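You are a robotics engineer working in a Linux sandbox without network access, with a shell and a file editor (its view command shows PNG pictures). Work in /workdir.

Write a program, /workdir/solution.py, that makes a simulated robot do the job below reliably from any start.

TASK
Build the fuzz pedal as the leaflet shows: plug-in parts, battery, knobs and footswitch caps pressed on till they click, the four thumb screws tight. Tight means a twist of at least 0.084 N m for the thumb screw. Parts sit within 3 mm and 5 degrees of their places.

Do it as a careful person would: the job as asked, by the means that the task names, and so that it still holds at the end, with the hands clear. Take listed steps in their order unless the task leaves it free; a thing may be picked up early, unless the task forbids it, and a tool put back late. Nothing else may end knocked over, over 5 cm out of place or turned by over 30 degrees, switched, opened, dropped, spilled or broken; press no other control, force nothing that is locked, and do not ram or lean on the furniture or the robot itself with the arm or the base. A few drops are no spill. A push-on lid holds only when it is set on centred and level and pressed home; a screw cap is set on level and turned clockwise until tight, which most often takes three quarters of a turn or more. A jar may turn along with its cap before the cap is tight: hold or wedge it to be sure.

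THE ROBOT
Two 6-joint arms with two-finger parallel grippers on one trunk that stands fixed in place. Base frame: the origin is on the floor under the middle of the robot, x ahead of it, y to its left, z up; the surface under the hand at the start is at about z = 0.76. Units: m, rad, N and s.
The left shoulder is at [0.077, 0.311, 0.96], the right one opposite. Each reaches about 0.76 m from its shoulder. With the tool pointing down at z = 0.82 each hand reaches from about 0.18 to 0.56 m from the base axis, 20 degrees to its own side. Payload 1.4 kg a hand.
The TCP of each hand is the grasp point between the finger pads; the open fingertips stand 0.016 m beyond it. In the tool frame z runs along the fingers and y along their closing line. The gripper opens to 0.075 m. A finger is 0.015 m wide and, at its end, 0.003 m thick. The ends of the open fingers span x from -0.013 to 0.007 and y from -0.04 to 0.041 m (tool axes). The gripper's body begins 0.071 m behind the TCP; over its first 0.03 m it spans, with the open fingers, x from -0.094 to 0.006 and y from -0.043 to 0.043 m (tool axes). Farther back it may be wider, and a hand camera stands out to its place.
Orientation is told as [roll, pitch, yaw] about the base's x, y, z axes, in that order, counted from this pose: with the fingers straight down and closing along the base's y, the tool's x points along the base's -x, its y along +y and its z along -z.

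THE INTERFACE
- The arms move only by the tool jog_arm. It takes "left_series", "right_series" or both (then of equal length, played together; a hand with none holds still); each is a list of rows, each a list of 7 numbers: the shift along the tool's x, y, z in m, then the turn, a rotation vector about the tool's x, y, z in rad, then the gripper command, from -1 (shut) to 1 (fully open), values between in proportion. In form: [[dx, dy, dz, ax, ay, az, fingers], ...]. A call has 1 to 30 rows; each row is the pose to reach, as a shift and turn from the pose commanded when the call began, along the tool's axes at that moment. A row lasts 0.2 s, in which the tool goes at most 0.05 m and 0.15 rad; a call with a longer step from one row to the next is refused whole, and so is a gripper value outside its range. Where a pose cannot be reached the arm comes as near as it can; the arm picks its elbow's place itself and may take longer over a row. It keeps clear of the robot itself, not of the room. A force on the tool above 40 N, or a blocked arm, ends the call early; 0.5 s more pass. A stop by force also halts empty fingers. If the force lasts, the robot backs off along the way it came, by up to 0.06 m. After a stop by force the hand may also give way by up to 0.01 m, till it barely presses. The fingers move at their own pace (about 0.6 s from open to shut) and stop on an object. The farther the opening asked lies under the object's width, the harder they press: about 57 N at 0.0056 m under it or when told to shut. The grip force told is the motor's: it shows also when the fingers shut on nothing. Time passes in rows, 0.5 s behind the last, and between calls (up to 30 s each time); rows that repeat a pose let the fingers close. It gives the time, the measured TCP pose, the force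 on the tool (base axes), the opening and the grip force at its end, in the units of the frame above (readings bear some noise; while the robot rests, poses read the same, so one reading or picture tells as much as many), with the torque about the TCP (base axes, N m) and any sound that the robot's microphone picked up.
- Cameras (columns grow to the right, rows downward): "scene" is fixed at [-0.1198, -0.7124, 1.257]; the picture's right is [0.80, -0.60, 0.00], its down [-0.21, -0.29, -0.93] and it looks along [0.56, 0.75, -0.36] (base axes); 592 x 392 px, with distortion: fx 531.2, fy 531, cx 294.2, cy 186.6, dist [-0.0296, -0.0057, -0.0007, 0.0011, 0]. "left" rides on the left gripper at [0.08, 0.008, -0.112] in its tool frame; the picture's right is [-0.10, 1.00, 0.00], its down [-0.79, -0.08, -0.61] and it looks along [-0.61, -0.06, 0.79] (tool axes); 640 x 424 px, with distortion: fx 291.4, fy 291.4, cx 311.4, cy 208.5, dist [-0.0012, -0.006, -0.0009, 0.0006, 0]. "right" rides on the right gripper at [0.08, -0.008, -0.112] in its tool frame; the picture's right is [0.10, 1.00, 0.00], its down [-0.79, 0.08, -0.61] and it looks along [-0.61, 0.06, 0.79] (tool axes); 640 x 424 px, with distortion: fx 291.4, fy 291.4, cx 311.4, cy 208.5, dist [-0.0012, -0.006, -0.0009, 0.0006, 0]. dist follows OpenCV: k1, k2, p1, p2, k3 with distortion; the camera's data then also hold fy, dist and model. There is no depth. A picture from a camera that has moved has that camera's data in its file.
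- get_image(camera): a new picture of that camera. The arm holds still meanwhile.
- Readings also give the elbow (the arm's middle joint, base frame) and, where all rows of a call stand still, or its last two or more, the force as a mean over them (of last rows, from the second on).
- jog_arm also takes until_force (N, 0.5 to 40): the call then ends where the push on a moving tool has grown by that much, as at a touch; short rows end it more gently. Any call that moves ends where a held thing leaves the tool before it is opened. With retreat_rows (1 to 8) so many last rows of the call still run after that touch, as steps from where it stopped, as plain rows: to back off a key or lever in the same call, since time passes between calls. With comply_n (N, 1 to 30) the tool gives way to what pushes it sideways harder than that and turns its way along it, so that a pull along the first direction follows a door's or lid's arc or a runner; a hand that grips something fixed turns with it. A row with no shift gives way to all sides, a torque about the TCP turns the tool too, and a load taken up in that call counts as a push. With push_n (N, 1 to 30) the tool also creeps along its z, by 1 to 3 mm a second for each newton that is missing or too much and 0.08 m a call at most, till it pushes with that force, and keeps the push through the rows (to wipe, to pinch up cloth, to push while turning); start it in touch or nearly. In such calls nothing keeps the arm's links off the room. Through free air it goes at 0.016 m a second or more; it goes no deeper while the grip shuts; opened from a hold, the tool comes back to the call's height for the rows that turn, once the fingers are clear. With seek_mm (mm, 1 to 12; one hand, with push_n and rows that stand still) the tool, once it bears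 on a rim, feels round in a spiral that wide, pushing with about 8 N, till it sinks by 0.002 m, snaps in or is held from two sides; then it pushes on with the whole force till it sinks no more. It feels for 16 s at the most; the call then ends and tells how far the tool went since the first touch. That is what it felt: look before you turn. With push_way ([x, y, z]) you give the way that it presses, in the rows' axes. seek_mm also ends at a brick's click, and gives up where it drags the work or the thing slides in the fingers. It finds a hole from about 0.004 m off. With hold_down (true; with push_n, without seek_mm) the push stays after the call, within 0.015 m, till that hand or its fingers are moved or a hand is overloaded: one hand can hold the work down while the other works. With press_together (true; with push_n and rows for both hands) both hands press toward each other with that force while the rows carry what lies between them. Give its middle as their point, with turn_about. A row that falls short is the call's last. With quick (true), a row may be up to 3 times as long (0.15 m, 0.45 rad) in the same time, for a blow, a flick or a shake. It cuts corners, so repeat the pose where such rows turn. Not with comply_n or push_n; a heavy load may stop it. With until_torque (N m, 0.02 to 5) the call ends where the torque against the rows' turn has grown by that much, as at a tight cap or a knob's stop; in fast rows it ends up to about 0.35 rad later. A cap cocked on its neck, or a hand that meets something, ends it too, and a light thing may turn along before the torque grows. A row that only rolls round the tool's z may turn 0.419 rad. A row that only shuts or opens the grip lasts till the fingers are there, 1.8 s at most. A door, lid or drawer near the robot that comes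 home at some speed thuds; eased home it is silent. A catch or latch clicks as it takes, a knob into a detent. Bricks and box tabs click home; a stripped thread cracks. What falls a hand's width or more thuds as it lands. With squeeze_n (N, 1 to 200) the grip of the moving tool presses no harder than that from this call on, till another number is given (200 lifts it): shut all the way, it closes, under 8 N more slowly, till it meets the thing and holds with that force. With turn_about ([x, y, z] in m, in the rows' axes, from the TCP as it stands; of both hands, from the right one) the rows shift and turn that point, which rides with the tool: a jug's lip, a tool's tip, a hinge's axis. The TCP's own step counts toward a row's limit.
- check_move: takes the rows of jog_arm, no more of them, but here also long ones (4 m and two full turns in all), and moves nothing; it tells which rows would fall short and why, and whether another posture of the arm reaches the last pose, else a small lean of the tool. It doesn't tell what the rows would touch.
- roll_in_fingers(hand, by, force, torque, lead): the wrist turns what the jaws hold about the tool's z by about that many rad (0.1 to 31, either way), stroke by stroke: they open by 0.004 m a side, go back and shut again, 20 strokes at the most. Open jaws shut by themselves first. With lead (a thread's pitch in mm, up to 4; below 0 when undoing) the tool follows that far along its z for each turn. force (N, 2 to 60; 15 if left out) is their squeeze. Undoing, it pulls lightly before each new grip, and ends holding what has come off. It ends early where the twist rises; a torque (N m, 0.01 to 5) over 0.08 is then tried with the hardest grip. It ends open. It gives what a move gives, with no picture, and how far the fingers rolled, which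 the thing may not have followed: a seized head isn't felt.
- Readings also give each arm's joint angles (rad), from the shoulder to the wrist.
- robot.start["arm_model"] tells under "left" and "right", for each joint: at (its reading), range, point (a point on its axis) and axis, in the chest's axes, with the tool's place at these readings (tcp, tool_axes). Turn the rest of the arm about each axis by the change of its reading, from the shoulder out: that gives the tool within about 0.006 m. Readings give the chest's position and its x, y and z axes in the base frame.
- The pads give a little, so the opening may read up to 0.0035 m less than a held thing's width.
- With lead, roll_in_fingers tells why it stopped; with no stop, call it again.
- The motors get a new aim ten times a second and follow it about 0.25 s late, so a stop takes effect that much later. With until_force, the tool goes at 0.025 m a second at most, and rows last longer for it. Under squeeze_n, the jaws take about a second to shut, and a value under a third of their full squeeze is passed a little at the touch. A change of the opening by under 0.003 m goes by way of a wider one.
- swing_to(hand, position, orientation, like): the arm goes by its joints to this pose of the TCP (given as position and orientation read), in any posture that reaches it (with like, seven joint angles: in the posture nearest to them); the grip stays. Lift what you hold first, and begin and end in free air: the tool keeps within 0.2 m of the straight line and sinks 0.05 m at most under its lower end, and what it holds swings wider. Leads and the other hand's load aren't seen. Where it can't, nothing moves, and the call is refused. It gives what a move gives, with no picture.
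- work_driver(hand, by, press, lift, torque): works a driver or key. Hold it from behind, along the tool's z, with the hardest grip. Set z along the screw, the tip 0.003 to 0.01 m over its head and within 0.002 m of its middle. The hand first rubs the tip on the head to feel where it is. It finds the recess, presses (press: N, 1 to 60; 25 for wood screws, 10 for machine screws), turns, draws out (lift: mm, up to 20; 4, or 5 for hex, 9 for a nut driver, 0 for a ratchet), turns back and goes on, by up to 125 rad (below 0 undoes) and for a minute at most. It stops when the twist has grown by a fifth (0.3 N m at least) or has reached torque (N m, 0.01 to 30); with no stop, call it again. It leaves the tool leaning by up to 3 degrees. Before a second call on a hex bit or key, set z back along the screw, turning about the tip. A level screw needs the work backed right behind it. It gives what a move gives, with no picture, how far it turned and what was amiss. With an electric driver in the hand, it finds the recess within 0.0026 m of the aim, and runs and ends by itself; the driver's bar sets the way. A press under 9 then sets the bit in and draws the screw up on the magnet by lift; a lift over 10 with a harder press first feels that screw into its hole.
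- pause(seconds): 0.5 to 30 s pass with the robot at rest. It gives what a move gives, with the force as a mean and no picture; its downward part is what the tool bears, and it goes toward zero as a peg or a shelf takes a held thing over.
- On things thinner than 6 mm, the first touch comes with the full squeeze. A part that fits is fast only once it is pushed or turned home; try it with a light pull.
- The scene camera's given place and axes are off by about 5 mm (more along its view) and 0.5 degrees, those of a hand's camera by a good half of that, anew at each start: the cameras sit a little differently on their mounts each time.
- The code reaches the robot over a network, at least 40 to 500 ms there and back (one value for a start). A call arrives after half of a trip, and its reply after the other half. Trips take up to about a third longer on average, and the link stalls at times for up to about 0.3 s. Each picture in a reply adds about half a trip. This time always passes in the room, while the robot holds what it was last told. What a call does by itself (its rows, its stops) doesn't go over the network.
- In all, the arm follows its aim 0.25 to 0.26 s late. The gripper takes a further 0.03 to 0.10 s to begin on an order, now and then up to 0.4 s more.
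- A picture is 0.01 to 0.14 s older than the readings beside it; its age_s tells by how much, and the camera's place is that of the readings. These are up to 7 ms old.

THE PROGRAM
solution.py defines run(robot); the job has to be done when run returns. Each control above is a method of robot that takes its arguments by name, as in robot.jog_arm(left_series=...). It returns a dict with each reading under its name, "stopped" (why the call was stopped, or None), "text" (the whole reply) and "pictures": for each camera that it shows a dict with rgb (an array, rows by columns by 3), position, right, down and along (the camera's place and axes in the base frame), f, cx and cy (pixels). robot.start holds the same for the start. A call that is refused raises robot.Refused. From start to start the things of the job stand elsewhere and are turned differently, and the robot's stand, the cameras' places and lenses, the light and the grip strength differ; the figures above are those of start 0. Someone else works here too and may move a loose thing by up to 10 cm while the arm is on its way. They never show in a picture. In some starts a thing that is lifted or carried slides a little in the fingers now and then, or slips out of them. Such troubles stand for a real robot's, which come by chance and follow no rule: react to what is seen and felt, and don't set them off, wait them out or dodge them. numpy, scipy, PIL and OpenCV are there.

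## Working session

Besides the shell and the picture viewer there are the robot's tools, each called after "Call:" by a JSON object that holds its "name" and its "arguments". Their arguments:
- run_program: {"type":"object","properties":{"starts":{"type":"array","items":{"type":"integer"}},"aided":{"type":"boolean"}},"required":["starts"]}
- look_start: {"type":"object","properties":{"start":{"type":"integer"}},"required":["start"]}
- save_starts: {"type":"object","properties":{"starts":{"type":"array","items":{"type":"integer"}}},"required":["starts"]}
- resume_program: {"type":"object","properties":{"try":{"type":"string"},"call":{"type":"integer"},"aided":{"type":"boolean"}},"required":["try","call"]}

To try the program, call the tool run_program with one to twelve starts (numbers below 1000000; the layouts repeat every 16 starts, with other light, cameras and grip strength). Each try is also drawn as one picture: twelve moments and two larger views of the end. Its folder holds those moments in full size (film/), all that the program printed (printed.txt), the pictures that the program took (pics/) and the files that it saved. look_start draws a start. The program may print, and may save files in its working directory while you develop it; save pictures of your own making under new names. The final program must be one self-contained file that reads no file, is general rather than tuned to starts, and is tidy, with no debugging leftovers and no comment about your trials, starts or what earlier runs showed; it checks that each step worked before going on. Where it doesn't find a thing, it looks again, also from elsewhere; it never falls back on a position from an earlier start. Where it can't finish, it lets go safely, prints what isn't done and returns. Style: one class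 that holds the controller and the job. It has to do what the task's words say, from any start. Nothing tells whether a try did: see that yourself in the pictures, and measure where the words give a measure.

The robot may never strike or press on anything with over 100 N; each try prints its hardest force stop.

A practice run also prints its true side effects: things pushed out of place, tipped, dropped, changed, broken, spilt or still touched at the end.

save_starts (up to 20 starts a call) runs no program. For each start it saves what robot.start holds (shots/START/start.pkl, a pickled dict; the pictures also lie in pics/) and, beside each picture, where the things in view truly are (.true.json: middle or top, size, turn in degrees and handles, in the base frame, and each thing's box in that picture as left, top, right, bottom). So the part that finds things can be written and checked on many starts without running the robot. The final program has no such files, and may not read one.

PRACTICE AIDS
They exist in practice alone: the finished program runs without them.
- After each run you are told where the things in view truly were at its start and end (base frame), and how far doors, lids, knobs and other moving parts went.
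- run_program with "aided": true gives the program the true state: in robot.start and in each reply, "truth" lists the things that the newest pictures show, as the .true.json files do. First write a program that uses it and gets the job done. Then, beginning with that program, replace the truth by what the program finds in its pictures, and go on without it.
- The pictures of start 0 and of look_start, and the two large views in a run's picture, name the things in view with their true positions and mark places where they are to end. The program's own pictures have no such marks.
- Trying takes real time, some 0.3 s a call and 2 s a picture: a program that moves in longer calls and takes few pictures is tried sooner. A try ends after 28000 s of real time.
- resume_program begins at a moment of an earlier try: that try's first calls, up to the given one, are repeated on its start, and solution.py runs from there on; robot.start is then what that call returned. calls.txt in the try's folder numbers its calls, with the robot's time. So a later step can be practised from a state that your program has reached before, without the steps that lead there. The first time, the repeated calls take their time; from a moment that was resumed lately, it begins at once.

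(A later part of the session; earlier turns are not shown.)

```bash
cd /workdir/dev; python3 - <<'E'
from ed import *
sub('c_const','LEAST_JOINT_STEP =','JOINT_STIFFNESS = np.array([80.0, 80, 80, 10, 10, 10])\nLEAST_JOINT_STEP =',
'VIEWS_KEPT = 8','''VIEWS_KEPT = 8
FINGER_END = 15.6
MAP_CORNER, MAP_SIZE = np.array([0.1, -0.55]), (700, 1100)
# The room that the gripper is given, sideways and below in mm: least at the fingertips, most at its body.
MARGINS = ((1, 0.4), (2.5, 1.8), (4.5, 4.5), (7, 8))''')
sub('c_kit','for far, thick, z in ((-5, 2.7, 14.3),','for far, thick, z in ((-5, 2.8, FINGER_END),',
'def camera_shape():','''def lattice(corners, spacing):
    """Points all over the faces of a solid with eight corners."""
    corners = corners.reshape(2, 2, 2, 3)
    counts = [int(np.linalg.norm(np.diff(corners, axis=axis), axis=-1).max() / spacing) + 2 for axis in range(3)]
    shares = np.array(list(itertools.product(*(np.linspace(0, 1, count) for count in counts))))
    shares = shares[(shares % 1 == 0).any(1)]
    return np.einsum("ni,nj,nk,ijkl->nl", *(np.c_[1 - share, share] for share in shares.T), corners)


def camera_shape():''',
'def least_support(thing):','''# Where a thing is pinched: the middle and half size of a box (no half width makes it round) and the closing axes.
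HANDLES = {
    "enclosure": [((-57.5, 0, 27), (1.5, 4, 8), "x"), ((-25, 71, 27), (4, 1.5, 8), "y"), ((-25, -71, 27), (4, 1.5, 8), "y")],
    "board": [((22.6, 0, 5.5), (5.7, 5.7, 5.5), "xy")], "panel": [((0, 0, 10), (2, 29.7, 10), "xy")],
    "battery": [((0, 0.9, 8.5), (12.7, 23.4, 8.5), "xy")],
    "chip": [((0, 0, 8.45), (5.35, 9.85, 2.75), "xy")], "relay": [((0, 0, 11.45), (5.35, 9.85, 5.75), "xy")],
    "capacitor": [((0, 0, 11.85), (0, 5.3, 6.25), "")], "transistor": [((0, 0, 9.75), (0, 4.75, 4.15), "")],
    "screw": [((0, 0, 13.85), (0, 6.3, 4.25), "")], "knob": [((0, 0, 8.6), (0, 10.2, 8.6), "")],
    "cap": [((0, 0, 5.5), (0, 10.8, 5.5), "")]}


@functools.cache
def grips_for(name):
    """The tool's poses in the thing's frame that pinch a handle, each with its width, firmness and middle of contact."""
    poses, widths, firmness, contacts = [], [], [], []
    most = 60 if name in DECKS else 120
    for middle, half, axes in HANDLES[name]:
        yaws = {"": np.arange(0, 360, 15), "x": (90, 270), "y": (0, 180), "xy": (0, 90, 180, 270)}[axes]
        for yaw in yaws:
            across, width = half[1::-1] if axes and yaw % 180 else half[:2]
            face = np.array(list(itertools.product(np.linspace(-across, across, 13 if axes else 1), [0],
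                                                   np.linspace(-half[2], half[2], 25))))
            leans, us, zs = np.reshape(np.meshgrid(np.arange(-most, most + 1, 7.5), (-4, -2, 0, 2, 4),
                                                   np.arange(-half[2], half[2] + 4, max(half[2] / 6, 0.7))), (3, -1))
            rotations = leaning(0 * leans, leans * DEG)
            origins = np.c_[us, 0 * us, zs] - rotations @ (2, 0, FINGER_END - 4)
            x, _, z = np.moveaxis((face - origins[:, None]) @ rotations, -1, 0)
            touching = (z < FINGER_END - 0.8) & (z > -10) & (x < 6.4) & (x > np.maximum(-12, 0.7 * (z - FINGER_END) - 4.3))
            weights = touching / (touching.sum(1, keepdims=True) + 1e-9)
            centres = weights @ face
            spreads = np.sqrt((weights * np.square(face - centres[:, None]).sum(2)).sum(1))
            good = spreads > 1.0
            place = frame(np.array(middle) * MM, about_z(yaw * DEG))
            poses.append(place @ frame(origins[good] * MM, rotations[good]))
            widths.append(np.full(good.sum(), 2 * width * MM))
            firmness.append((np.minimum(spreads / 3, 1.2) - np.abs(centres[:, 0]) / 8)[good])
            contacts.append(apply(place, centres[good] * MM))
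    return Record(poses=np.vstack(poses), widths=np.hstack(widths), firmness=np.hstack(firmness), contacts=np.vstack(contacts))


def least_support(thing):''')
sub('d_belief','def put(self, thing, parent, pose, covariance):','def put(self, thing, parent, pose, covariance, pivot=(0, 0, 0)):',
'thing.pivot = thing.anchor[:3, 3]','thing.pivot = apply(thing.anchor, pivot)',
'''"""Sets a thing's pose afresh, known that well along its parent's axes."""''','''"""Sets a thing's pose afresh, known that well about the pivot and along its parent's axes."""''')
cut('f_move','    def follow(','    def glide(','''    def follow(self, hand, readings, opening=None, least=LEAST_JOINT_STEP, free=True, **options):
        """Leads the joints through these readings; after a move in free air it learns the lead that they needed."""
        commands, here, ways, run = [], hand.joints, np.zeros(6, int), np.zeros(6)
        for reading in readings:
            step = np.where(np.abs(reading - here) > least, reading - here, 0)
            run = np.where(run * step < 0, 0, run) + step
            here, ways = here + step, np.sign(run).astype(int)
            lead = np.choose(ways + 1, [hand.lead[0], hand.lead.mean(0), hand.lead[1]])
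            commands.append(tool_pose(hand.arm, here + lead))
        hand.trail = np.where(ways, here - run, hand.joints)
        reply = self.jog(hand, commands + commands[-1:] * 2, opening, **options)
        if free and not hand.adrift:
            for joint in np.nonzero(np.abs(run) > LEAST_JOINT_STEP)[0]:
                surplus = np.clip(hand.joints[joint] - here[joint], -JOINT_FRICTION[joint], JOINT_FRICTION[joint])
                hand.lead[(ways[joint] + 1) // 2, joint] -= 0.3 * surplus
        return reply

''')
cut('f_move','    def regain(','    def park(','''    def regain(self, hand):
        """After a call that moved the tool by itself: tells the motors afresh where it is to be."""
        read = hand.read
        angles = Rotation.from_matrix(read[:3, :3] @ TOOL_DOWN).as_euler("xyz")
        self.note(self.robot.swing_to(hand=hand.side, position=read[:3, 3].tolist(), orientation=angles.tolist(), like=hand.motors))
        hand.command, hand.adrift = read, False

    def relax(self, hand, opening=None):
        """Takes the load off the joints where they are."""
        return self.follow(hand, [hand.joints], opening)

    def push(self, hand, point, forces):
        """Leans on the point, where the tool is in touch, with each of these forces in turn."""
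        give = arm_jacobian(hand.arm, hand.true, point)[:3].T / JOINT_STIFFNESS[:, None]
        return self.jog(hand, [tool_pose(hand.arm, hand.joints + hand.lead.mean(0) + give @ force) for force in forces])

''')
E
cat > ../src/g_handle.py <<'E'

    # ------------------------------------------------------------ planning

    def height_maps(self, left_out=None):
        """The heights of what stands on the table, widened and raised by each of the margins."""
        heights = np.full(MAP_SIZE, self.table.pose[2, 3], np.float32)
        solids = [apply(thing.pose, corners) for thing in self.others(left_out) if thing.parent.name != "hand"
                  for corners in thing.shape.corners]
        for points in sorted(solids, key=lambda each: each[:, 2].max()):
            outline = cv2.convexHull(((points[:, 1::-1] - MAP_CORNER[::-1]) / MM * 8).astype(np.int32))
            cv2.fillConvexPoly(heights, outline, float(points[:, 2].max()), shift=3)
        discs = [np.hypot(*np.mgrid[-7:8, -7:8]) <= side for side, _ in MARGINS]
        return np.array([cv2.dilate(heights, disc.astype(np.uint8)) + below * MM for disc, (_, below) in zip(discs, MARGINS)])

    def rate(self, hand, tools, openings, maps):
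        """How well the arm can hold each of these poses of the tool; minus infinity where it cannot."""
        def gaps(poses, points, margins):
            x, y, z = np.moveaxis(poses[:, :3].astype(np.float32) @ np.c_[points, np.ones(len(points))].T.astype(np.float32), 1, 0)
            rows, columns = (np.clip((each - start) / MM + 0.5, 0, size - 1).astype(np.int32)
                             for each, start, size in zip((x, y), MAP_CORNER, MAP_SIZE))
            return [z - maps[margin, rows, columns] for margin in margins]

        room = joint_room(hand.arm, joints_for(hand.arm, tools))
        lean = np.arccos(np.clip(-tools[:, 2, 2], -1, 1)) / DEG
        scores = np.where(room > 0.07, np.minimum(room / 0.3, 1) - np.abs(tools[:, 2, 1]) * 3 - np.square(lean / 60), -np.inf)
        openings = np.broadcast_to(openings, scores.shape)
        for opening in np.unique(openings):
            solids = gripper_shape(round(opening / MM)).corners + [apply(hand.camera.local, hand.camera.shape.corners[0])]
            points = np.vstack([lattice(corners, spacing * MM) for corners, spacing in zip(solids, (12, 12, 4, 7, 4, 7, 12))])
            margins = np.digitize(-points[:, 2], (2 * MM, 50 * MM))
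            for share in (slice(None, None, 23), slice(None)):
                chosen = np.nonzero((openings == opening) & (scores > -np.inf))[0]
                for index in np.array_split(chosen, len(chosen) // 1500 + 1):
                    needed, wanted = gaps(tools[index], points[share], (margins[share], margins[share] + 1))
                    scores[index[(needed < 0).any(1)]] = -np.inf
                    if share.step is None:
                        scores[index] += sum(0.3 * (wanted[:, margins == each] > 0).all(1) for each in range(3))
        return scores

    def rate_places(self, hand, grips, chosen, places, maps, room):
        """For each of a thing's places and each chosen grip, how well the hand holds it there, with that room to open."""
        scores = np.full((len(places), len(grips.widths)), -np.inf)
        tools = (np.array(places)[:, None] @ grips.poses[chosen]).reshape(-1, 4, 4)
        if len(tools):
            openings = np.tile(np.minimum(grips.widths[chosen] + room, WIDEST), len(places))
            scores[:, chosen] = self.rate(hand, tools, openings, maps).reshape(len(places), -1)
        return scores

    def free_spot(self, hand, maps, radius):
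        """A bare patch of the table within easy reach."""
        side = np.sign(hand.arm.base[1])
        spots = np.array(list(itertools.product(np.arange(0.3, 0.43, 0.01), side * np.arange(0.05, 0.4, 0.01))))
        bare = cv2.distanceTransform((maps[0] < self.table.pose[2, 3] + 2 * MM).astype(np.uint8), cv2.DIST_L2, 3) * MM
        room = bare[tuple(((spots - MAP_CORNER) / MM).astype(int).T)] - radius
        return spots[np.argmax(np.minimum(room, 0.07) * 3 - np.linalg.norm(spots - (0.37, side * 0.2), axis=1))]

    def plan(self, hand, thing, places, allowed=True):
        """A grip with which the thing can be taken to one of the places, or else to a rest on the way there."""
        grips, maps = grips_for(thing.name), self.height_maps(thing)
        taking = self.rate_places(hand, grips, slice(None), [thing.pose], self.height_maps(), 9 * MM)[0] + grips.firmness
        if not np.isfinite(taking).any():
            raise Setback(f"the {thing.name} lies where it cannot be gripped")
        scores = taking + self.rate_places(hand, grips, np.isfinite(taking) & allowed, places, maps, 5 * MM)
        direct = np.isfinite(scores).any()
        if not direct:
            leaving = self.rate_places(hand, grips, np.isfinite(grips.widths) & allowed, places, maps, 5 * MM).max(0) + grips.firmness
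            spot = self.free_spot(hand, maps, thing.shape.reach)
            turns = [about_z(yaw * DEG) for yaw in range(0, 360, 15)]
            turns += [] if thing.name in DECKS else [each for each in resting_turns(thing.name) if abs(each[2, 2]) < 0.5]
            places = [frame((*spot, self.table.pose[2, 3] - (thing.shape.skin @ each[2]).min()), each) for each in turns]
            onward = (leaving + self.rate_places(hand, grips, np.isfinite(leaving), places, maps, 9 * MM)).max(1)
            onward = np.maximum(onward, [place[2, 2] - 10 for place in places])
            scores = taking + self.rate_places(hand, grips, np.isfinite(taking), places, maps, 5 * MM) + onward[:, None]
        if not np.isfinite(scores).any():
            raise Setback(f"no grip takes the {thing.name} where it is to go")
        place, index = np.unravel_index(scores.argmax(), scores.shape)
        return Record(tool=grips.poses[index], width=grips.widths[index], contact=grips.contacts[index],
                      direct=direct, choice=place, place=places[place])

    def viewpoints(self, hand, thing, count, pose=None):
        """Poses of the tool from which its camera sees the thing well, each from another side."""
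        pose = thing.pose if pose is None else pose
        point = apply(pose, thing.shape.middle)
        bearings, leans, distances, dips = np.reshape(np.meshgrid(
            np.arange(-90, 91, 15) * DEG, np.arange(0, 41, 8) * DEG, np.arange(0.13, 0.25, 0.015) + thing.shape.reach / 2, (0, 0.35)), (4, -1))
        rotations = leaning(np.arctan2(*(point - hand.arm.base)[1::-1]) + 0 * leans, leans) @ about_z(-bearings)
        sights = (rotations @ about_y(dips) @ SIGHT_LINE)
        eyes = point - sights * distances[:, None]
        tools = frame(eyes - rotations @ hand.mount[:3, 3], rotations)
        usable = np.isfinite(self.rate(hand, shifted(tools, -12 * MM * UP), WIDEST, self.height_maps()))
        tools, eyes, sights, worth = tools[usable], eyes[usable], sights[usable], 1 / distances[usable]
        points = apply(pose, thing.shape.skin[::len(thing.shape.skin) // 20 + 1])
        for other in self.others(thing):
            back = inverse(other.pose)
            if np.linalg.norm(apply(other.pose, other.shape.middle) - point) < other.shape.reach + 0.06:
                worth *= [1.02 - hidden_by(other.shape, apply(back, points), eye).mean() for eye in apply(back, eyes)]
        chosen = []
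        for _ in range(min(count, len(tools))):
            chosen.append(np.argmax(worth * (0.4 - sights[:, 2])))
            worth *= ramp(np.linalg.norm(sights - sights[chosen[-1]], axis=1), 0, 0.9)
        return sorted(tools[chosen], key=lambda tool: np.linalg.norm(step_between(hand.pose, tool)[3:]))

    # ------------------------------------------------------------ handling

    def inspect(self, hand, thing, count=3):
        """Looks at a small loose thing from close by and works out afresh how it rests; tells whether it is there."""
        point, taken = apply(thing.pose, thing.shape.middle), 0
        for tool in self.viewpoints(hand, thing, count):
            self.travel(hand, tool, WIDEST)
            self.look(hand)
            taken += 1
        views = self.views[len(self.views) - taken:]
        fits = self.candidates(thing, views, point[:2], (0.012, 0.012))
        thing.fits = fits
        if not fits:
            return False
        self.put(thing, self.table, fits[0].pose, fits[0].doubt + doubt(5, 0.3, 0, 20))
        self.take_in(views[-1], thing, fits[0])
        return True

    def grip(self, hand, thing, grip):
        """Closes the fingers on the thing."""
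        opening = min(grip.width + 9 * MM, WIDEST)
        tool = thing.pose @ grip.tool
        rise = apply(thing.pose, grip.contact)[2] + 16 * MM - apply(tool, (0, 0, FINGER_END * MM))[2]
        self.travel(hand, shifted(tool, UP * rise), opening)
        thing.seen = self.look(hand, thing)
        self.settle(hand, shifted(thing.pose @ grip.tool, UP * rise), np.r_[[MM] * 2, 3 * MM, [2 * DEG] * 3])
        self.glide(hand, shifted(thing.pose @ grip.tool, UP * MM), pace=0.004)
        self.settle(hand, thing.pose @ grip.tool, np.r_[[0.6 * MM] * 3, [1.5 * DEG] * 3], apply(inverse(grip.tool), grip.contact))
        self.jog(hand, [hand.command], 0.0)
        if not -4.5 * MM < hand.width - grip.width < 2.5 * MM:
            raise Setback(f"the fingers did not close on the {thing.name}")
        local = inverse(hand.pose) @ thing.pose
        closing, contact = local[:3, :3] @ grip.tool[:3, 1], apply(local, grip.contact)
        if not HANDLES[thing.name][0][2]:
            closing = unit(np.array([0, 1, 0]) - local[1, 2] * local[:3, 2])
        local = frame(contact * [1, 0, 1], turn(np.cross(closing, (0, 1, 0))) @ local[:3, :3]) @ frame(-grip.contact)
        self.put(thing, hand, hand.pose @ local, np.diag(np.square([0.5 * MM, 0.3 * MM, 0.5 * MM, DEG, 2.5 * DEG, DEG])), grip.contact)
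        hand.held = thing

    def hold_over(self, hand, base, place, rise):
        """The tool's pose that has the held thing that high over its place on the base."""
        return shifted(base.pose @ place, UP * rise) @ inverse(hand.held.local)

    def miss(self, thing, base, place):
        return step_between(base.pose @ place, thing.pose)

    def let_go(self, hand, base):
        """Opens the fingers a little and lifts them clear; the thing now rides on the base."""
        thing = hand.held
        self.relax(hand)
        self.attach(thing, base)
        self.loosen(thing, doubt(0.7, 1, 2, 2))
        hand.held = None
        self.relax(hand, min(hand.width + 7 * MM, WIDEST))
        self.glide(hand, shifted(hand.pose, UP * 0.02), pace=0.005)
E
cat > x3.py <<'E'
from runner import *
from t9 import KIT
def show(b,name,things=None,**k):
    cv2.imwrite(name+'.png',overlay(b,b.views[-1],things,**{'scale':1.5,**k}))
def start(robot):
    b=PedalBuilder(Logged(robot)); h=b.left
    def hook(b,h):
        tray=b.T['parts tray' if h is b.left else 'panel tray']
        for n in KIT[h.side]:
            t=b.add(n); c=b.candidates(t,b.views,tray.pose[:2,3],(0.115,0.105))
            if c: b.put(t,b.table,c[0].pose,c[0].doubt+doubt(1,1,0,0))
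    survey(b,b.right,hook); survey(b,b.left,hook); checkpoint(b,'surveyed'); return b
def drag(b,h):
    box=b.T['enclosure']; goal=frame((0.33,-0.045,box.pose[2,3]))
    g=b.plan(h,box,[goal]); print('grip',ps(g.tool),g.direct,g.width)
    b.grip(h,box,g); print('width',h.width,box.seen)
    for p in (frame((0.385,*box.pose[1:3,3])),goal):
        b.glide(h,p@inverse(box.local),pace=0.008,free=False); print(ps(box.pose),h.force)
    b.let_go(h,b.table)
    b.put(box,b.table,frame((*box.pose[:2,3],b.table.pose[2,3]),about_z(yaw_of(box.pose))),doubt(3,0.3,0.05,3))
    for tool in b.viewpoints(h,box,2): b.travel(h,tool,WIDEST); print(b.look(h,box),ps(box.pose))
    show(b,'box')
def run(robot):
    b=start(robot); drag(b,b.left); checkpoint(b,'dragged')
E
cat > t14.py <<'E'
from runner import *
import t9
b=thaw('/workdir/cache/1left.pkl'); t9.reshape(b); h=b.left; box=b.T['enclosure']; b.put(box,b.table,frame((0.56,-0.02,b.table.pose[2,3])),doubt(1,1,1,1))
for n in HANDLES: t0=time.time(); print(n,len(grips_for(n).widths),f'{time.time()-t0:.1f}',end='; ')
def sh(n,t,places):
    t0=time.time(); g=b.plan(h,t,places); T=t.pose@g.tool; P=g.place@g.tool
    print(n,g.direct,'w',g.width,'contact',g.contact*1000,'pick',(joints_for(h.arm,T)/DEG).round(),'lean',np.arccos(-T[2,2])/DEG,'place',(joints_for(h.arm,P)/DEG).round(),ps(g.place),f'{time.time()-t0:.1f}s')
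goal=frame((0.33,-0.045,box.pose[2,3])); sh('box',box,[goal]); b.put(box,b.table,goal,doubt(1,1,1,1))
bd=b.T['board']; seat=goal@frame((0.019,0,0.0103)); sh('board',bd,[seat]); P=bd.pose; b.put(bd,b.table,P@frame(rotation=about_z(np.pi)),doubt(1,1,1,1)); sh('board180',bd,[seat]); b.put(bd,b.table,seat,doubt(1,1,1,1))
z=b.T['parts tray'].pose[2,3]
for n,xy,R,dz in (('capacitor',(0.63,0.1),np.eye(3),0),('capacitor',(0.55,0.2),about_z(1)@about_y(np.pi/2),0.0053),('transistor',(0.5,0.2),about_z(2.5)@about_y(np.pi/2),0.0048),('chip',(0.6,0.25),about_z(1),0),('chip',(0.55,0.13),about_z(1)@about_y(1.22),0.0035),('relay',(0.55,0.13),about_z(1)@turn((np.pi/2,0,0)),0.0099)):
    t=b.add(n); b.put(t,b.table,frame((*xy,z+dz),R),doubt(1,1,1,1)); rnd=n in('capacitor','transistor')
    sh(n,t,[seat@frame((0.0007,0.031*rnd,0),about_z(a*DEG)) for a in range(0,360,15 if rnd else 180)])
    t0=time.time(); print('   views',[ (np.linalg.norm((v@h.mount)[:3,3]-t.pose[:3,3])*1000).round() for v in b.viewpoints(h,t,3)],time.time()-t0); t.pose=None
E
python3 t14.py
```

```text
enclosure 7572 0.4; board 5576 0.2; panel 4818 0.1; battery 9836 0.5; chip 9030 0.2; relay 10992 0.4; capacitor 48600 0.1; transistor 49032 0.1; screw 50736 0.1; knob 48024 0.1; cap 49536 0.1; box True w 0.003 contact [-25.12  71.    30.24] pick [-29.  58.  46.  56. -11. -27.] lean 22.500000000000018 place [-51.  26. 103.  37. -17. -49.] [330.   -45.   759.78] yaw 0.0 tilt 0.0 0.2s
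board True w 0.0114 contact [22.34  0.    8.34] pick [-13.  55.  52.  36.  -8. -10.] lean 37.45284979852777 place [-55.  39.  87.  30. -30. -49.] [349.   -45.   770.08] yaw 0.0 tilt 0.0 0.1s
board180 False w 0.0114 contact [22.44  0.    8.31] pick [-13.  59.  40.  59.  -5. -12.] lean 22.45292176555205 place [-11.  18. 120.  44.  22.  94.] [310.   200.   761.38] yaw 75.0 tilt 0.0 0.4s
capacitor True w 0.0106 contact [ 0.    0.   13.41] pick [-20.  59.  47.  37.  -3.  -4.] lean 37.50000000000001 place [-53.  29. 104.  15. -22. -32.] [349.7  -14.   770.08] yaw 0.0 tilt 0.0 0.8s
   views [np.float64(154.0), np.float64(188.0), np.float64(144.0)] 0.06093311309814453
capacitor False w 0.0106 contact [ 0.    0.   11.59] pick [-18.  56.  51.  72.  -7. 105.] lean 7.500000000000061 place [-28.  30. 105.  47.  -7.  80.] [370.   200.   765.08] yaw 72.0 tilt 90.0 27.3s
   views [np.float64(136.0), np.float64(186.0), np.float64(161.0)] 0.09033656120300293Traceback (most recent call last):
  File "/workdir/dev/t14.py", line 13, in <module>
    sh(n,t,[seat@frame((0.0007,0.031*rnd,0),about_z(a*DEG)) for a in range(0,360,15 if rnd else 180)])
    ~~^^^^^^^^^^^^^^^^^^^^^^^^^^^^^^^^^^^^^^^^^^^^^^^^^^^^^^^^^^^^^^^^^^^^^^^^^^^^^^^^^^^^^^^^^^^^^^^^
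  File "/workdir/dev/t14.py", line 6, in sh
    t0=time.time(); g=b.plan(h,t,places); T=t.pose@g.tool; P=g.place@g.tool
                      ~~~~~~^^^^^^^^^^^^
  File "/tmp/prog_2353.py", line 1224, in plan
    raise Setback(f"the {thing.name} lies where it cannot be gripped")
prog.Setback: the transistor lies where it cannot be gripped
```

```bash
cd /workdir/dev; python3 - <<'E'
from ed import *
sub('g_handle','''            leaving = self.rate_places(hand, grips, np.isfinite(grips.widths) & allowed, places, maps, 5 * MM).max(0) + grips.firmness
''','''            some = np.arange(len(taking)) % (len(places) // 4 + 1) == 0
            leaving = self.rate_places(hand, grips, some & allowed, places, maps, 5 * MM).max(0) + grips.firmness
''')
sub('c_kit','max(half[2] / 6, 0.7)','max(half[2] / 4.5, 0.7)')
sub('/workdir/dev/t14.py','(0.5,0.2)','(0.53,0.22)')
E
python3 t14.py | grep -v views; printf "import sys\nsys.path.insert(0,'/workdir/dev')\nfrom x3 import run\n" > ../solution.py
```

```text
enclosure 5802 0.3; board 4216 0.1; panel 3628 0.1; battery 7740 0.3; chip 9030 0.3; relay 8356 0.2; capacitor 36816 0.1; transistor 37848 0.1; screw 38736 0.1; knob 37056 0.1; cap 37488 0.1; box True w 0.003 contact [-25.11  71.    30.01] pick [-29.  58.  46.  56. -11. -27.] lean 22.500000000000018 place [-51.  26. 103.  37. -17. -49.] [330.   -45.   759.78] yaw 0.0 tilt 0.0 0.1s
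board True w 0.0114 contact [22.33  0.    8.5 ] pick [-13.  55.  52.  36.  -8. -10.] lean 37.45284979852777 place [-55.  39.  87.  30. -30. -49.] [349.   -45.   770.08] yaw 0.0 tilt 0.0 0.1s
board180 False w 0.0114 contact [22.39  0.    8.45] pick [-13.  59.  40.  59.  -5. -12.] lean 22.45292176555205 place [-11.  18. 120.  44.  22.  94.] [310.   200.   761.38] yaw 75.0 tilt 0.0 0.6s
capacitor True w 0.0106 contact [ 0.    0.   13.41] pick [-22.  60.  45.  39. -13. -18.] lean 37.50000000000001 place [-55.  32.  99.  26. -30. -49.] [349.7  -14.   770.08] yaw 0.0 tilt 0.0 0.6s
capacitor False w 0.0106 contact [ 0.    0.   12.11] pick [-18.  56.  51.  72.  -7. 105.] lean 7.500000000000061 place [ -9.  33.  99.  51.   7. -63.] [370.   200.   765.08] yaw -126.0 tilt 90.0 3.2s
transistor False w 0.0095 contact [0.   0.   9.75] pick [-10.  55.  50.  68.   3.  26.] lean 7.500000000000061 place [-16.  27. 105.  45.  -7. -70.] [370.   200.   764.58] yaw -126.0 tilt 90.0 3.0s
chip True w 0.0197 contact [-0.44  0.   10.27] pick [-12.  66.  30.  81.  -7. 111.] lean 7.500000000000061 place [-44.  63.  38.  84.   5. -44.] [349.7  -45.   770.08] yaw 180.0 tilt 0.0 0.1s
chip False w 0.0197 contact [-3.85  0.    8.65] pick [-25.  64.  33.  82.  -5.  98.] lean 5.099148994039674 place [-10.  31. 100.  51.   4. -64.] [370.   200.   763.26] yaw -126.0 tilt 70.0 1.6s
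relay False w 0.0107 contact [ 0.    4.03 11.13] pick [-19.  54.  52.  52.   5.  13.] lean 22.500000000000018 place [-15.  25. 109.  40.  22.  74.] [370.   200.   769.58] yaw 0.0 tilt 90.0 2.1s
```

Call:
{"name": "run_program", "arguments": {"starts": [1]}}

```text
start 1: the program ran to its end; ended at 139 s after 56 calls; force stops 0; side effects: none; picture: runs/011_start1/film.png
truly, at the start (base frame, m): circuit board middle [0.618, 0.178, 0.817], turned -90.0 degrees; pedal face panel middle [0.606, -0.218, 0.805], turned -90.0 degrees; transistor middle [0.476, 0.261, 0.793], turned -51.0 degrees; transistor middle [0.52, 0.167, 0.793], turned 82.0 degrees; capacitor middle [0.581, 0.097, 0.795], turned -20.0 degrees; capacitor middle [0.468, 0.217, 0.795], turned 33.0 degrees; amplifier chip middle [0.489, 0.178, 0.792], turned -90.0 degrees; relay middle [0.627, 0.099, 0.794], turned 63.0 degrees; pedal battery middle [0.538, 0.218, 0.795], turned -86.0 degrees; thumb screw middle [0.475, -0.133, 0.795], turned -81.0 degrees; thumb screw middle [0.465, -0.177, 0.795], turned -8.0 degrees; thumb screw middle [0.477, -0.242, 0.796], turned 180.0 degrees; thumb screw middle [0.477, -0.29, 0.796], turned 180.0 degrees; pedal knob middle [0.516, -0.146, 0.794], turned -90.0 degrees; pedal knob middle [0.516, -0.218, 0.794], turned -40.0 degrees; pedal knob middle [0.516, -0.29, 0.794], turned 10.0 degrees
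truly, at the end (base frame, m): circuit board middle [0.618, 0.178, 0.817], turned -90.0 degrees; pedal face panel middle [0.606, -0.218, 0.805], turned -90.0 degrees; transistor middle [0.476, 0.261, 0.793], turned -51.0 degrees; transistor middle [0.52, 0.167, 0.793], turned 82.0 degrees; capacitor middle [0.581, 0.097, 0.795], turned -20.0 degrees; capacitor middle [0.468, 0.217, 0.795], turned 33.0 degrees; amplifier chip middle [0.489, 0.178, 0.792], turned -90.0 degrees; relay middle [0.627, 0.099, 0.794], turned 63.0 degrees; pedal battery middle [0.538, 0.218, 0.795], turned -86.0 degrees; thumb screw middle [0.475, -0.133, 0.795], turned -81.0 degrees; thumb screw middle [0.465, -0.177, 0.795], turned -8.0 degrees; thumb screw middle [0.477, -0.242, 0.796], turned 180.0 degrees; thumb screw middle [0.477, -0.29, 0.796], turned 180.0 degrees; pedal knob middle [0.516, -0.146, 0.794], turned -90.0 degrees; pedal knob middle [0.516, -0.218, 0.794], turned -40.0 degrees; pedal knob middle [0.516, -0.29, 0.794], turned 10.0 degrees
CK 41 surveyed
grip [-27.59  71.    39.37] yaw 180.0 tilt 157.5 True 0.003
width 0.0027 True
[394.96 -20.95 763.07] yaw 1.2 tilt 1.9 [ 4.  -1.3 -0.8]
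[344.03 -42.19 763.13] yaw 1.7 tilt 2.2 [ 5.  -1.5 -0.4]
True [344.24 -40.88 760.63] yaw 2.1 tilt 0.1
True [345.14 -42.37 762.18] yaw 2.0 tilt 0.4
CK 56 dragged
```

View /workdir/runs/011_start1/film.png

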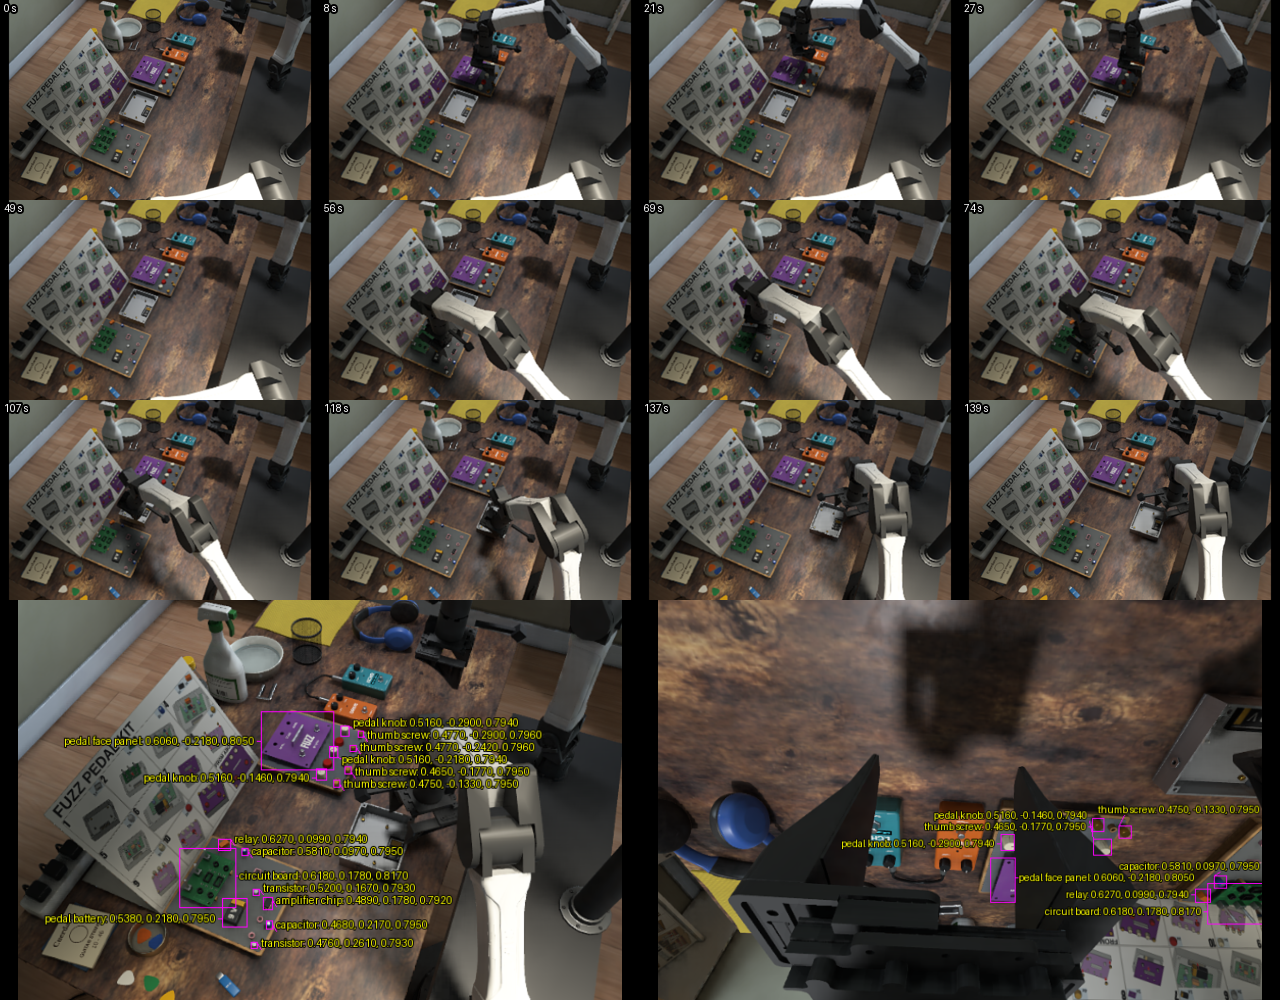

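```bash
cd /workdir/dev; cat > x4.py <<'E'
from runner import *
from x3 import show
def m(b,t,base,place): e=b.miss(t,base,place); return f'{e[:3]*1000} {(e[3:]/DEG).round(1)}'
def fit(b,v,t): f=v.fits.get(id(t)); return f'{t.name} s{f.support:.2f} n{f.count} sur{getattr(f,"surprise",0):.1f}' if f else t.name+' unseen'
def take(b,h,t,base,places):
    g=b.plan(h,t,[base.pose@p for p in places]); print('plan',g.direct,'contact',g.contact*1000,'lean',np.arccos(-(t.pose@g.tool)[2,2])/DEG)
    b.grip(h,t,g); print('gripped',h.width,t.seen,fit(b,b.views[-1],t)); show(b,f'pre{b.robot.n}',[t],scale=3,box='auto',pad=60)
    b.glide(h,shifted(h.pose,UP*0.03),pace=0.005); l=t.local; b.look(h,t); print('in hand',fit(b,b.views[-1],t),step_between(l,t.local)*1000); show(b,f'hand{b.robot.n}',[t],scale=3,box='auto',pad=40)
    return places[g.choice]
def hover(b,h,t,base,place,rise,offset=(0,0,0)):
    b.travel(h,b.hold_over(h,base,place,rise+0.01)); 
    for r in (rise+0.003,rise):
        b.look(h,base,t); print('  look',fit(b,b.views[-1],base),fit(b,b.views[-1],t),m(b,t,base,place))
        goal=shifted(b.hold_over(h,base,place,r),offset); b.glide(h,goal,pace=0.004); n=b.robot.n
        ok=b.settle(h,goal,np.r_[0.35*MM,0.35*MM,0.7*MM,DEG,DEG,0.5*DEG if t.name in DECKS else 2*DEG],t.local[:3,3]); print('  settle',ok,b.robot.n-n,m(b,t,base,place))
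    show(b,f'hover{b.robot.n}',[t,base],scale=2.5,box='auto')
def lower(b,h,t,base,place,rises,offset=(0,0,0)):
    for r in rises:
        rep=b.glide(h,shifted(b.hold_over(h,base,place,r*MM),offset),pace=0.002,free=False); print('  lower',r,m(b,t,base,place),h.force,extra_text(rep).split('right_mean')[1][30:])
def press(b,h,t,base,place,fs):
    for f in fs:
        rep=b.push(h,t.pose[:3,3],[-UP*x for x in np.r_[np.linspace(f-5,f,4),f,f]]); print('  press',f,m(b,t,base,place),h.force,extra_text(rep).split('right_mean')[1][20:])
        if 'click' in rep['text']: break
def check(b,h,t,base,place):
    for tool in b.viewpoints(h,t,2): b.travel(h,tool,WIDEST); b.look(h,t); print('  check',fit(b,b.views[-1],t),m(b,t,base,place))
    show(b,f'check{b.robot.n}',[t,base],scale=2.5,box='auto')
def run(robot):
    b=resume(robot,'011',56); h=b.left; box,bd=b.T['enclosure'],b.T['board']
    place=take(b,h,bd,box,[frame((0.019,0,0.0103))]); hover(b,h,bd,box,place,0.011); lower(b,h,bd,box,place,(6,2,-2,-5)); press(b,h,bd,box,place,(5,10))
    b.let_go(h,box); check(b,h,bd,box,place); checkpoint(b,'board')
    t=b.known('capacitor')[0]; print(b.inspect(h,t),ps(t.pose),[round(f.merit) for f in t.fits[:5]])
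    place=take(b,h,t,bd,[frame((0.0007,0.031,0),about_z(a*DEG)) for a in range(0,360,15)]); hover(b,h,t,bd,place,0.007); checkpoint(b,'cap over socket')
    lower(b,h,t,bd,place,(4,2,0,-3)); press(b,h,t,bd,place,(5,10,15,20,25,30)); b.let_go(h,bd); check(b,h,t,bd,place); checkpoint(b,'cap in')
E
printf "import sys\nsys.path.insert(0,'/workdir/dev')\nfrom x4 import run\n" > ../solution.py
```

```text
(no output)
```

Call:
{"name": "resume_program", "arguments": {"try": "011_start1", "call": 56}}

```text
start 1: the program crashed; ended at 271 s after 58 calls; force stops 0; side effects: none; picture: runs/012_start1/film.png
truly, at the start (base frame, m): circuit board middle [0.618, 0.178, 0.817], turned -90.0 degrees; pedal face panel middle [0.606, -0.218, 0.805], turned -90.0 degrees; transistor middle [0.476, 0.261, 0.793], turned -51.0 degrees; transistor middle [0.52, 0.167, 0.793], turned 82.0 degrees; capacitor middle [0.581, 0.097, 0.795], turned -20.0 degrees; capacitor middle [0.468, 0.217, 0.795], turned 33.0 degrees; amplifier chip middle [0.489, 0.178, 0.792], turned -90.0 degrees; relay middle [0.627, 0.099, 0.794], turned 63.0 degrees; pedal battery middle [0.538, 0.218, 0.795], turned -86.0 degrees; thumb screw middle [0.475, -0.133, 0.795], turned -81.0 degrees; thumb screw middle [0.465, -0.177, 0.795], turned -8.0 degrees; thumb screw middle [0.477, -0.242, 0.796], turned 180.0 degrees; thumb screw middle [0.477, -0.29, 0.796], turned 180.0 degrees; pedal knob middle [0.516, -0.146, 0.794], turned -90.0 degrees; pedal knob middle [0.516, -0.218, 0.794], turned -40.0 degrees; pedal knob middle [0.516, -0.29, 0.794], turned 10.0 degrees
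truly, at the end (base frame, m): circuit board middle [0.429, 0.165, 0.795], turned -1.0 degrees; pedal face panel middle [0.606, -0.218, 0.805], turned -90.0 degrees; transistor middle [0.487, 0.276, 0.765], turned -179.0 degrees; transistor middle [0.536, 0.166, 0.793], turned 81.0 degrees; capacitor middle [0.595, 0.095, 0.795], turned -21.0 degrees; capacitor middle [0.495, 0.256, 0.792], turned -173.0 degrees; amplifier chip middle [0.506, 0.177, 0.792], turned -92.0 degrees; relay middle [0.641, 0.096, 0.794], turned 63.0 degrees; pedal battery middle [0.555, 0.217, 0.795], turned -87.0 degrees; thumb screw middle [0.475, -0.133, 0.795], turned -81.0 degrees; thumb screw middle [0.465, -0.177, 0.795], turned -8.0 degrees; thumb screw middle [0.477, -0.242, 0.796], turned 180.0 degrees; thumb screw middle [0.477, -0.29, 0.796], turned 180.0 degrees; pedal knob middle [0.516, -0.146, 0.794], turned -90.0 degrees; pedal knob middle [0.516, -0.218, 0.794], turned -40.0 degrees; pedal knob middle [0.516, -0.29, 0.794], turned 10.0 degrees
plan True contact [22.33  0.    8.5 ] lean 37.53612601994023
gripped 0.0111 True board s0.65 n496 sur2.9
in hand board s0.64 n453 sur1.2 [-0.49 -0.03 -0.22 -1.95  0.9  -1.57]
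  look enclosure s0.61 n278 sur5.4 board s0.64 n453 sur0.9 [-1.87 -1.45 19.57] [-0.2  0.7 -0.2]
  settle True 5 [ 0.23 -0.12 14.34] [-0.1 -0.2  0.1]
  look enclosure s0.55 n276 sur1.7 board s0.63 n453 sur1.3 [ 0.16  0.29 14.51] [-0.  -0.1  0. ]
  settle False 7 [-0.45 -0.06 11.25] [-0.1  0.2  0.4]
  lower 6 [-0.74 -0.04  8.68] [0.1 0.3 0.1] [-0.8  0.   1.7] 
  lower 2 [-0.9   0.38  2.88] [ 0.2  0.4 -0. ] [-0.5 -0.4  1.6] 
  lower -2 [-0.92  0.23  2.35] [0.2 0.4 0.1] [-2.5 -0.1  5.2] 
  lower -5 [-0.59  0.17  2.27] [0.1 0.3 0.1] [-1.5  1.2  4.6] 
  press 5 [-1.13  0.57  2.07] [0.2 0.4 0.2] [-0.1 -1.6  2.9] , 0.21]
  press 10 [-2.01  0.33  0.76] [-0.   0.6  0.3] [ 0.3 -0.7  8.7] , 0.02]
  check board s0.02 n447 sur4.2 [-1.36 -0.2   1.6 ] [-0.2  0.4  0.4]
  check board s0.06 n399 sur4.4 [-1.51 -0.2   1.7 ] [-0.1  0.4  0.4]
CK 96 board
False [468.44 224.72 787.03] yaw 1.7 tilt 2.1 []
plan True contact [ 0.    0.   11.85] lean 2.1271212443225793
Traceback (most recent call last):
  File "/workdir/dev/x4.py", line 32, in run
    place=take(b,h,t,bd,[frame((0.0007,0.031,0),about_z(a*DEG)) for a in range(0,360,15)]); hover(b,h,t,bd,place,0.007); checkpoint(b,'cap over socket')
  File "/workdir/dev/x4.py", line 7, in take
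    b.grip(h,t,g); print('gripped',h.width,t.seen,fit(b,b.views[-1],t)); show(b,f'pre{b.robot.n}',[t],scale=3,box='auto',pad=60)
    ~~~~~~^^^^^^^
  File "/tmp/prog_2426.py", line 1296, in grip
    raise Setback(f"the fingers did not close on the {thing.name}")
prog.Setback: the fingers did not close on the capacitor
```

```bash
cd /workdir/runs/012_start1; ls . pics film | head -60 | tr '\n' ' '; python3 - <<'E'
import sys; sys.path.insert(0,'/workdir/dev')
from runner import *
import glob
c=read_calls('.')
for i,(n,kw,r) in enumerate(c[1:]):
    if i>=30 and i<46 and n=='jog_arm': print(i+57,len(kw['left_series']),round(kw['left_series'][-1][6],2),r['left_position'],r['left_width'],r['left_gripper_force'],r['stopped'])
ims=[cv2.imread(f) for f in sorted(glob.glob('hover*')+glob.glob('check*')+glob.glob('pre*')[:1])]
tile([cv2.resize(i,None,fx=420/i.shape[0],fy=420/i.shape[0]) for i in ims],3,'/workdir/v/d.png')
E
```

```text
.: calls.pkl calls.txt check96.png ck96.pkl film film.png hand66.png hover83.png pics pre64.png printed.txt solution.py  film: 00_0s.png 01_14s.png 02_40s.png 03_55s.png 04_67s.png 05_106s.png 06_124s.png 07_153s.png 08_171s.png 09_192s.png 10_256s.png 11_271s.png  pics: 072_left.json 072_left.png 076_left.json 076_left.png 084_left.json 084_left.png 087_left.json 087_left.png 095_left.json 095_left.png 117_left.json 117_left.png 119_left.json 119_left.png 122_left.json 122_left.png 124_left.json 124_left.png 126_left.json 126_left.png 129_left.json 129_left.png 87 6 -1.0 [0.3778, -0.037, 0.7896] 0.0111 50.8 None
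88 6 -1.0 [0.3774, -0.0367, 0.7896] 0.0111 51.3 None
89 6 -1.0 [0.3766, -0.0366, 0.7879] 0.0111 51.4 None
90 4 -1.0 [0.3778, -0.0372, 0.7897] 0.0111 51.4 None
91 3 -0.52 [0.378, -0.037, 0.7897] 0.0177 0.1 None
92 7 -0.52 [0.3786, -0.0387, 0.8125] 0.0177 0.1 None
93 14 1.0 [0.348, -0.0409, 0.8246] 0.0587 0.0 None
95 28 1.0 [0.3236, -0.0604, 0.8366] 0.0589 0.0 None
97 18 1.0 [0.465, 0.1798, 0.8308] 0.059 0.1 None
99 16 1.0 [0.4625, 0.2265, 0.828] 0.059 0.1 None
101 29 1.0 [0.4602, 0.2206, 0.8244] 0.0586 0.0 None
```

View /workdir/v/d.png

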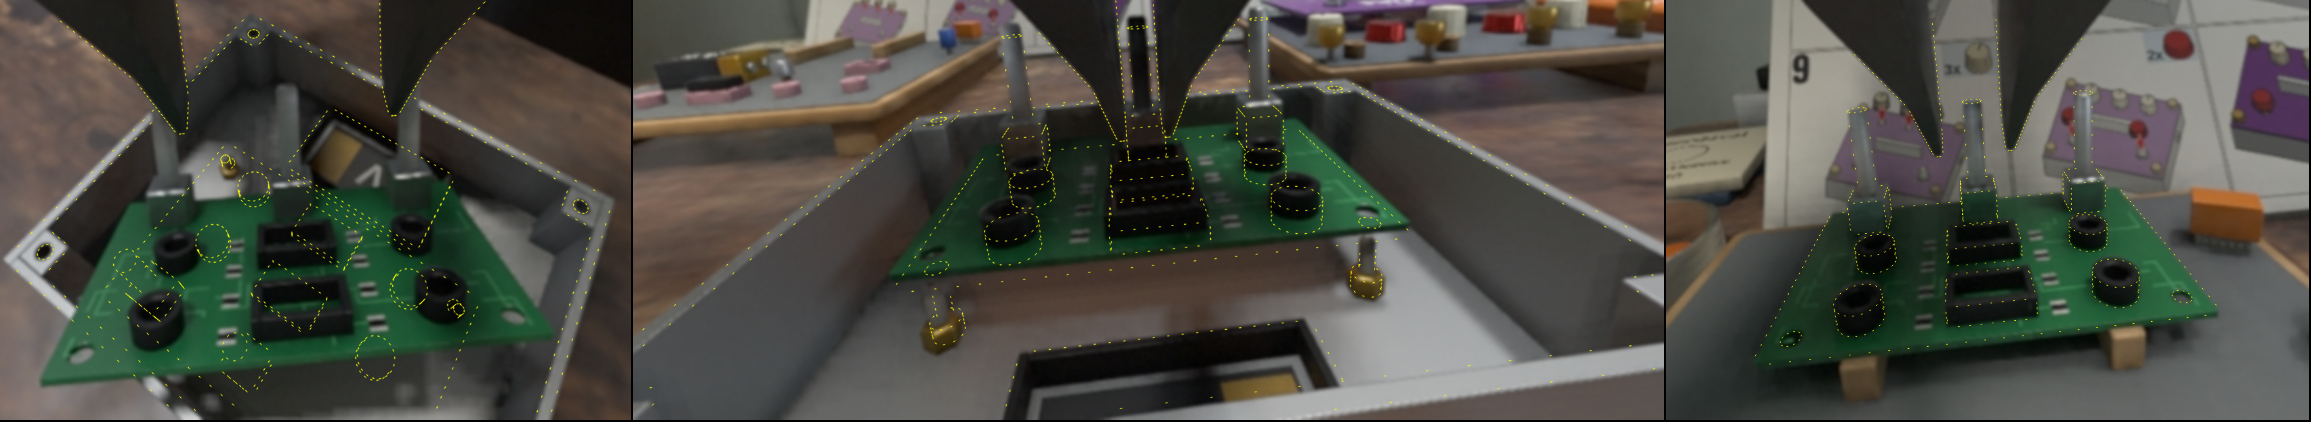

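```bash
cd /workdir/dev; python3 - <<'E'
from ed import *
cut('f_move','    def fly(','    def regain(','''    def fly(self, hand, goal, opening=None):
        """Lifts the tool, sets the fingers up there, crosses over and comes down on the goal."""
        def rise(low, high, shares):
            step = step_between(low, high)
            return [nudged(low, step * share) for share in shares if step[2] > 4 * MM]

        if hand.adrift:
            self.regain(hand)
        start, end = (joints_for(hand.arm, self.raised(hand, pose)) for pose in (hand.pose, goal))
        span = np.linalg.norm(step_between(hand.pose, goal)[:3]) / 0.035
        shares = np.linspace(0, 1, int(max(span, np.abs(end - start).max() / 0.12)) + 2)
        across = [self.raised(hand, tool_pose(hand.arm, start + (end - start) * share)) for share in shares]
        up = rise(hand.pose, across[0], (0.1, 0.3, 0.6, 0.9, 1))
        down = rise(goal, across[-1], (0.9, 0.6, 0.35, 0.15, 0.05)) + [goal]
        legs = [(up + across + down, None)] if opening in (None, hand.opening) else [(up, None), (across + down, opening)]
        for poses, width in legs:
            if poses and self.follow(hand, [self.reading_at(hand, pose) for pose in poses], width)["stopped"]:
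                raise Setback(f"the {hand.side} arm was stopped on its way")

''')
sub('/workdir/dev/x4.py',"; check(b,h,bd,box,place); checkpoint(b,'board')","; check(b,h,bd,box,place); checkpoint(b,'board')")
E
```

```text
(no output)
```

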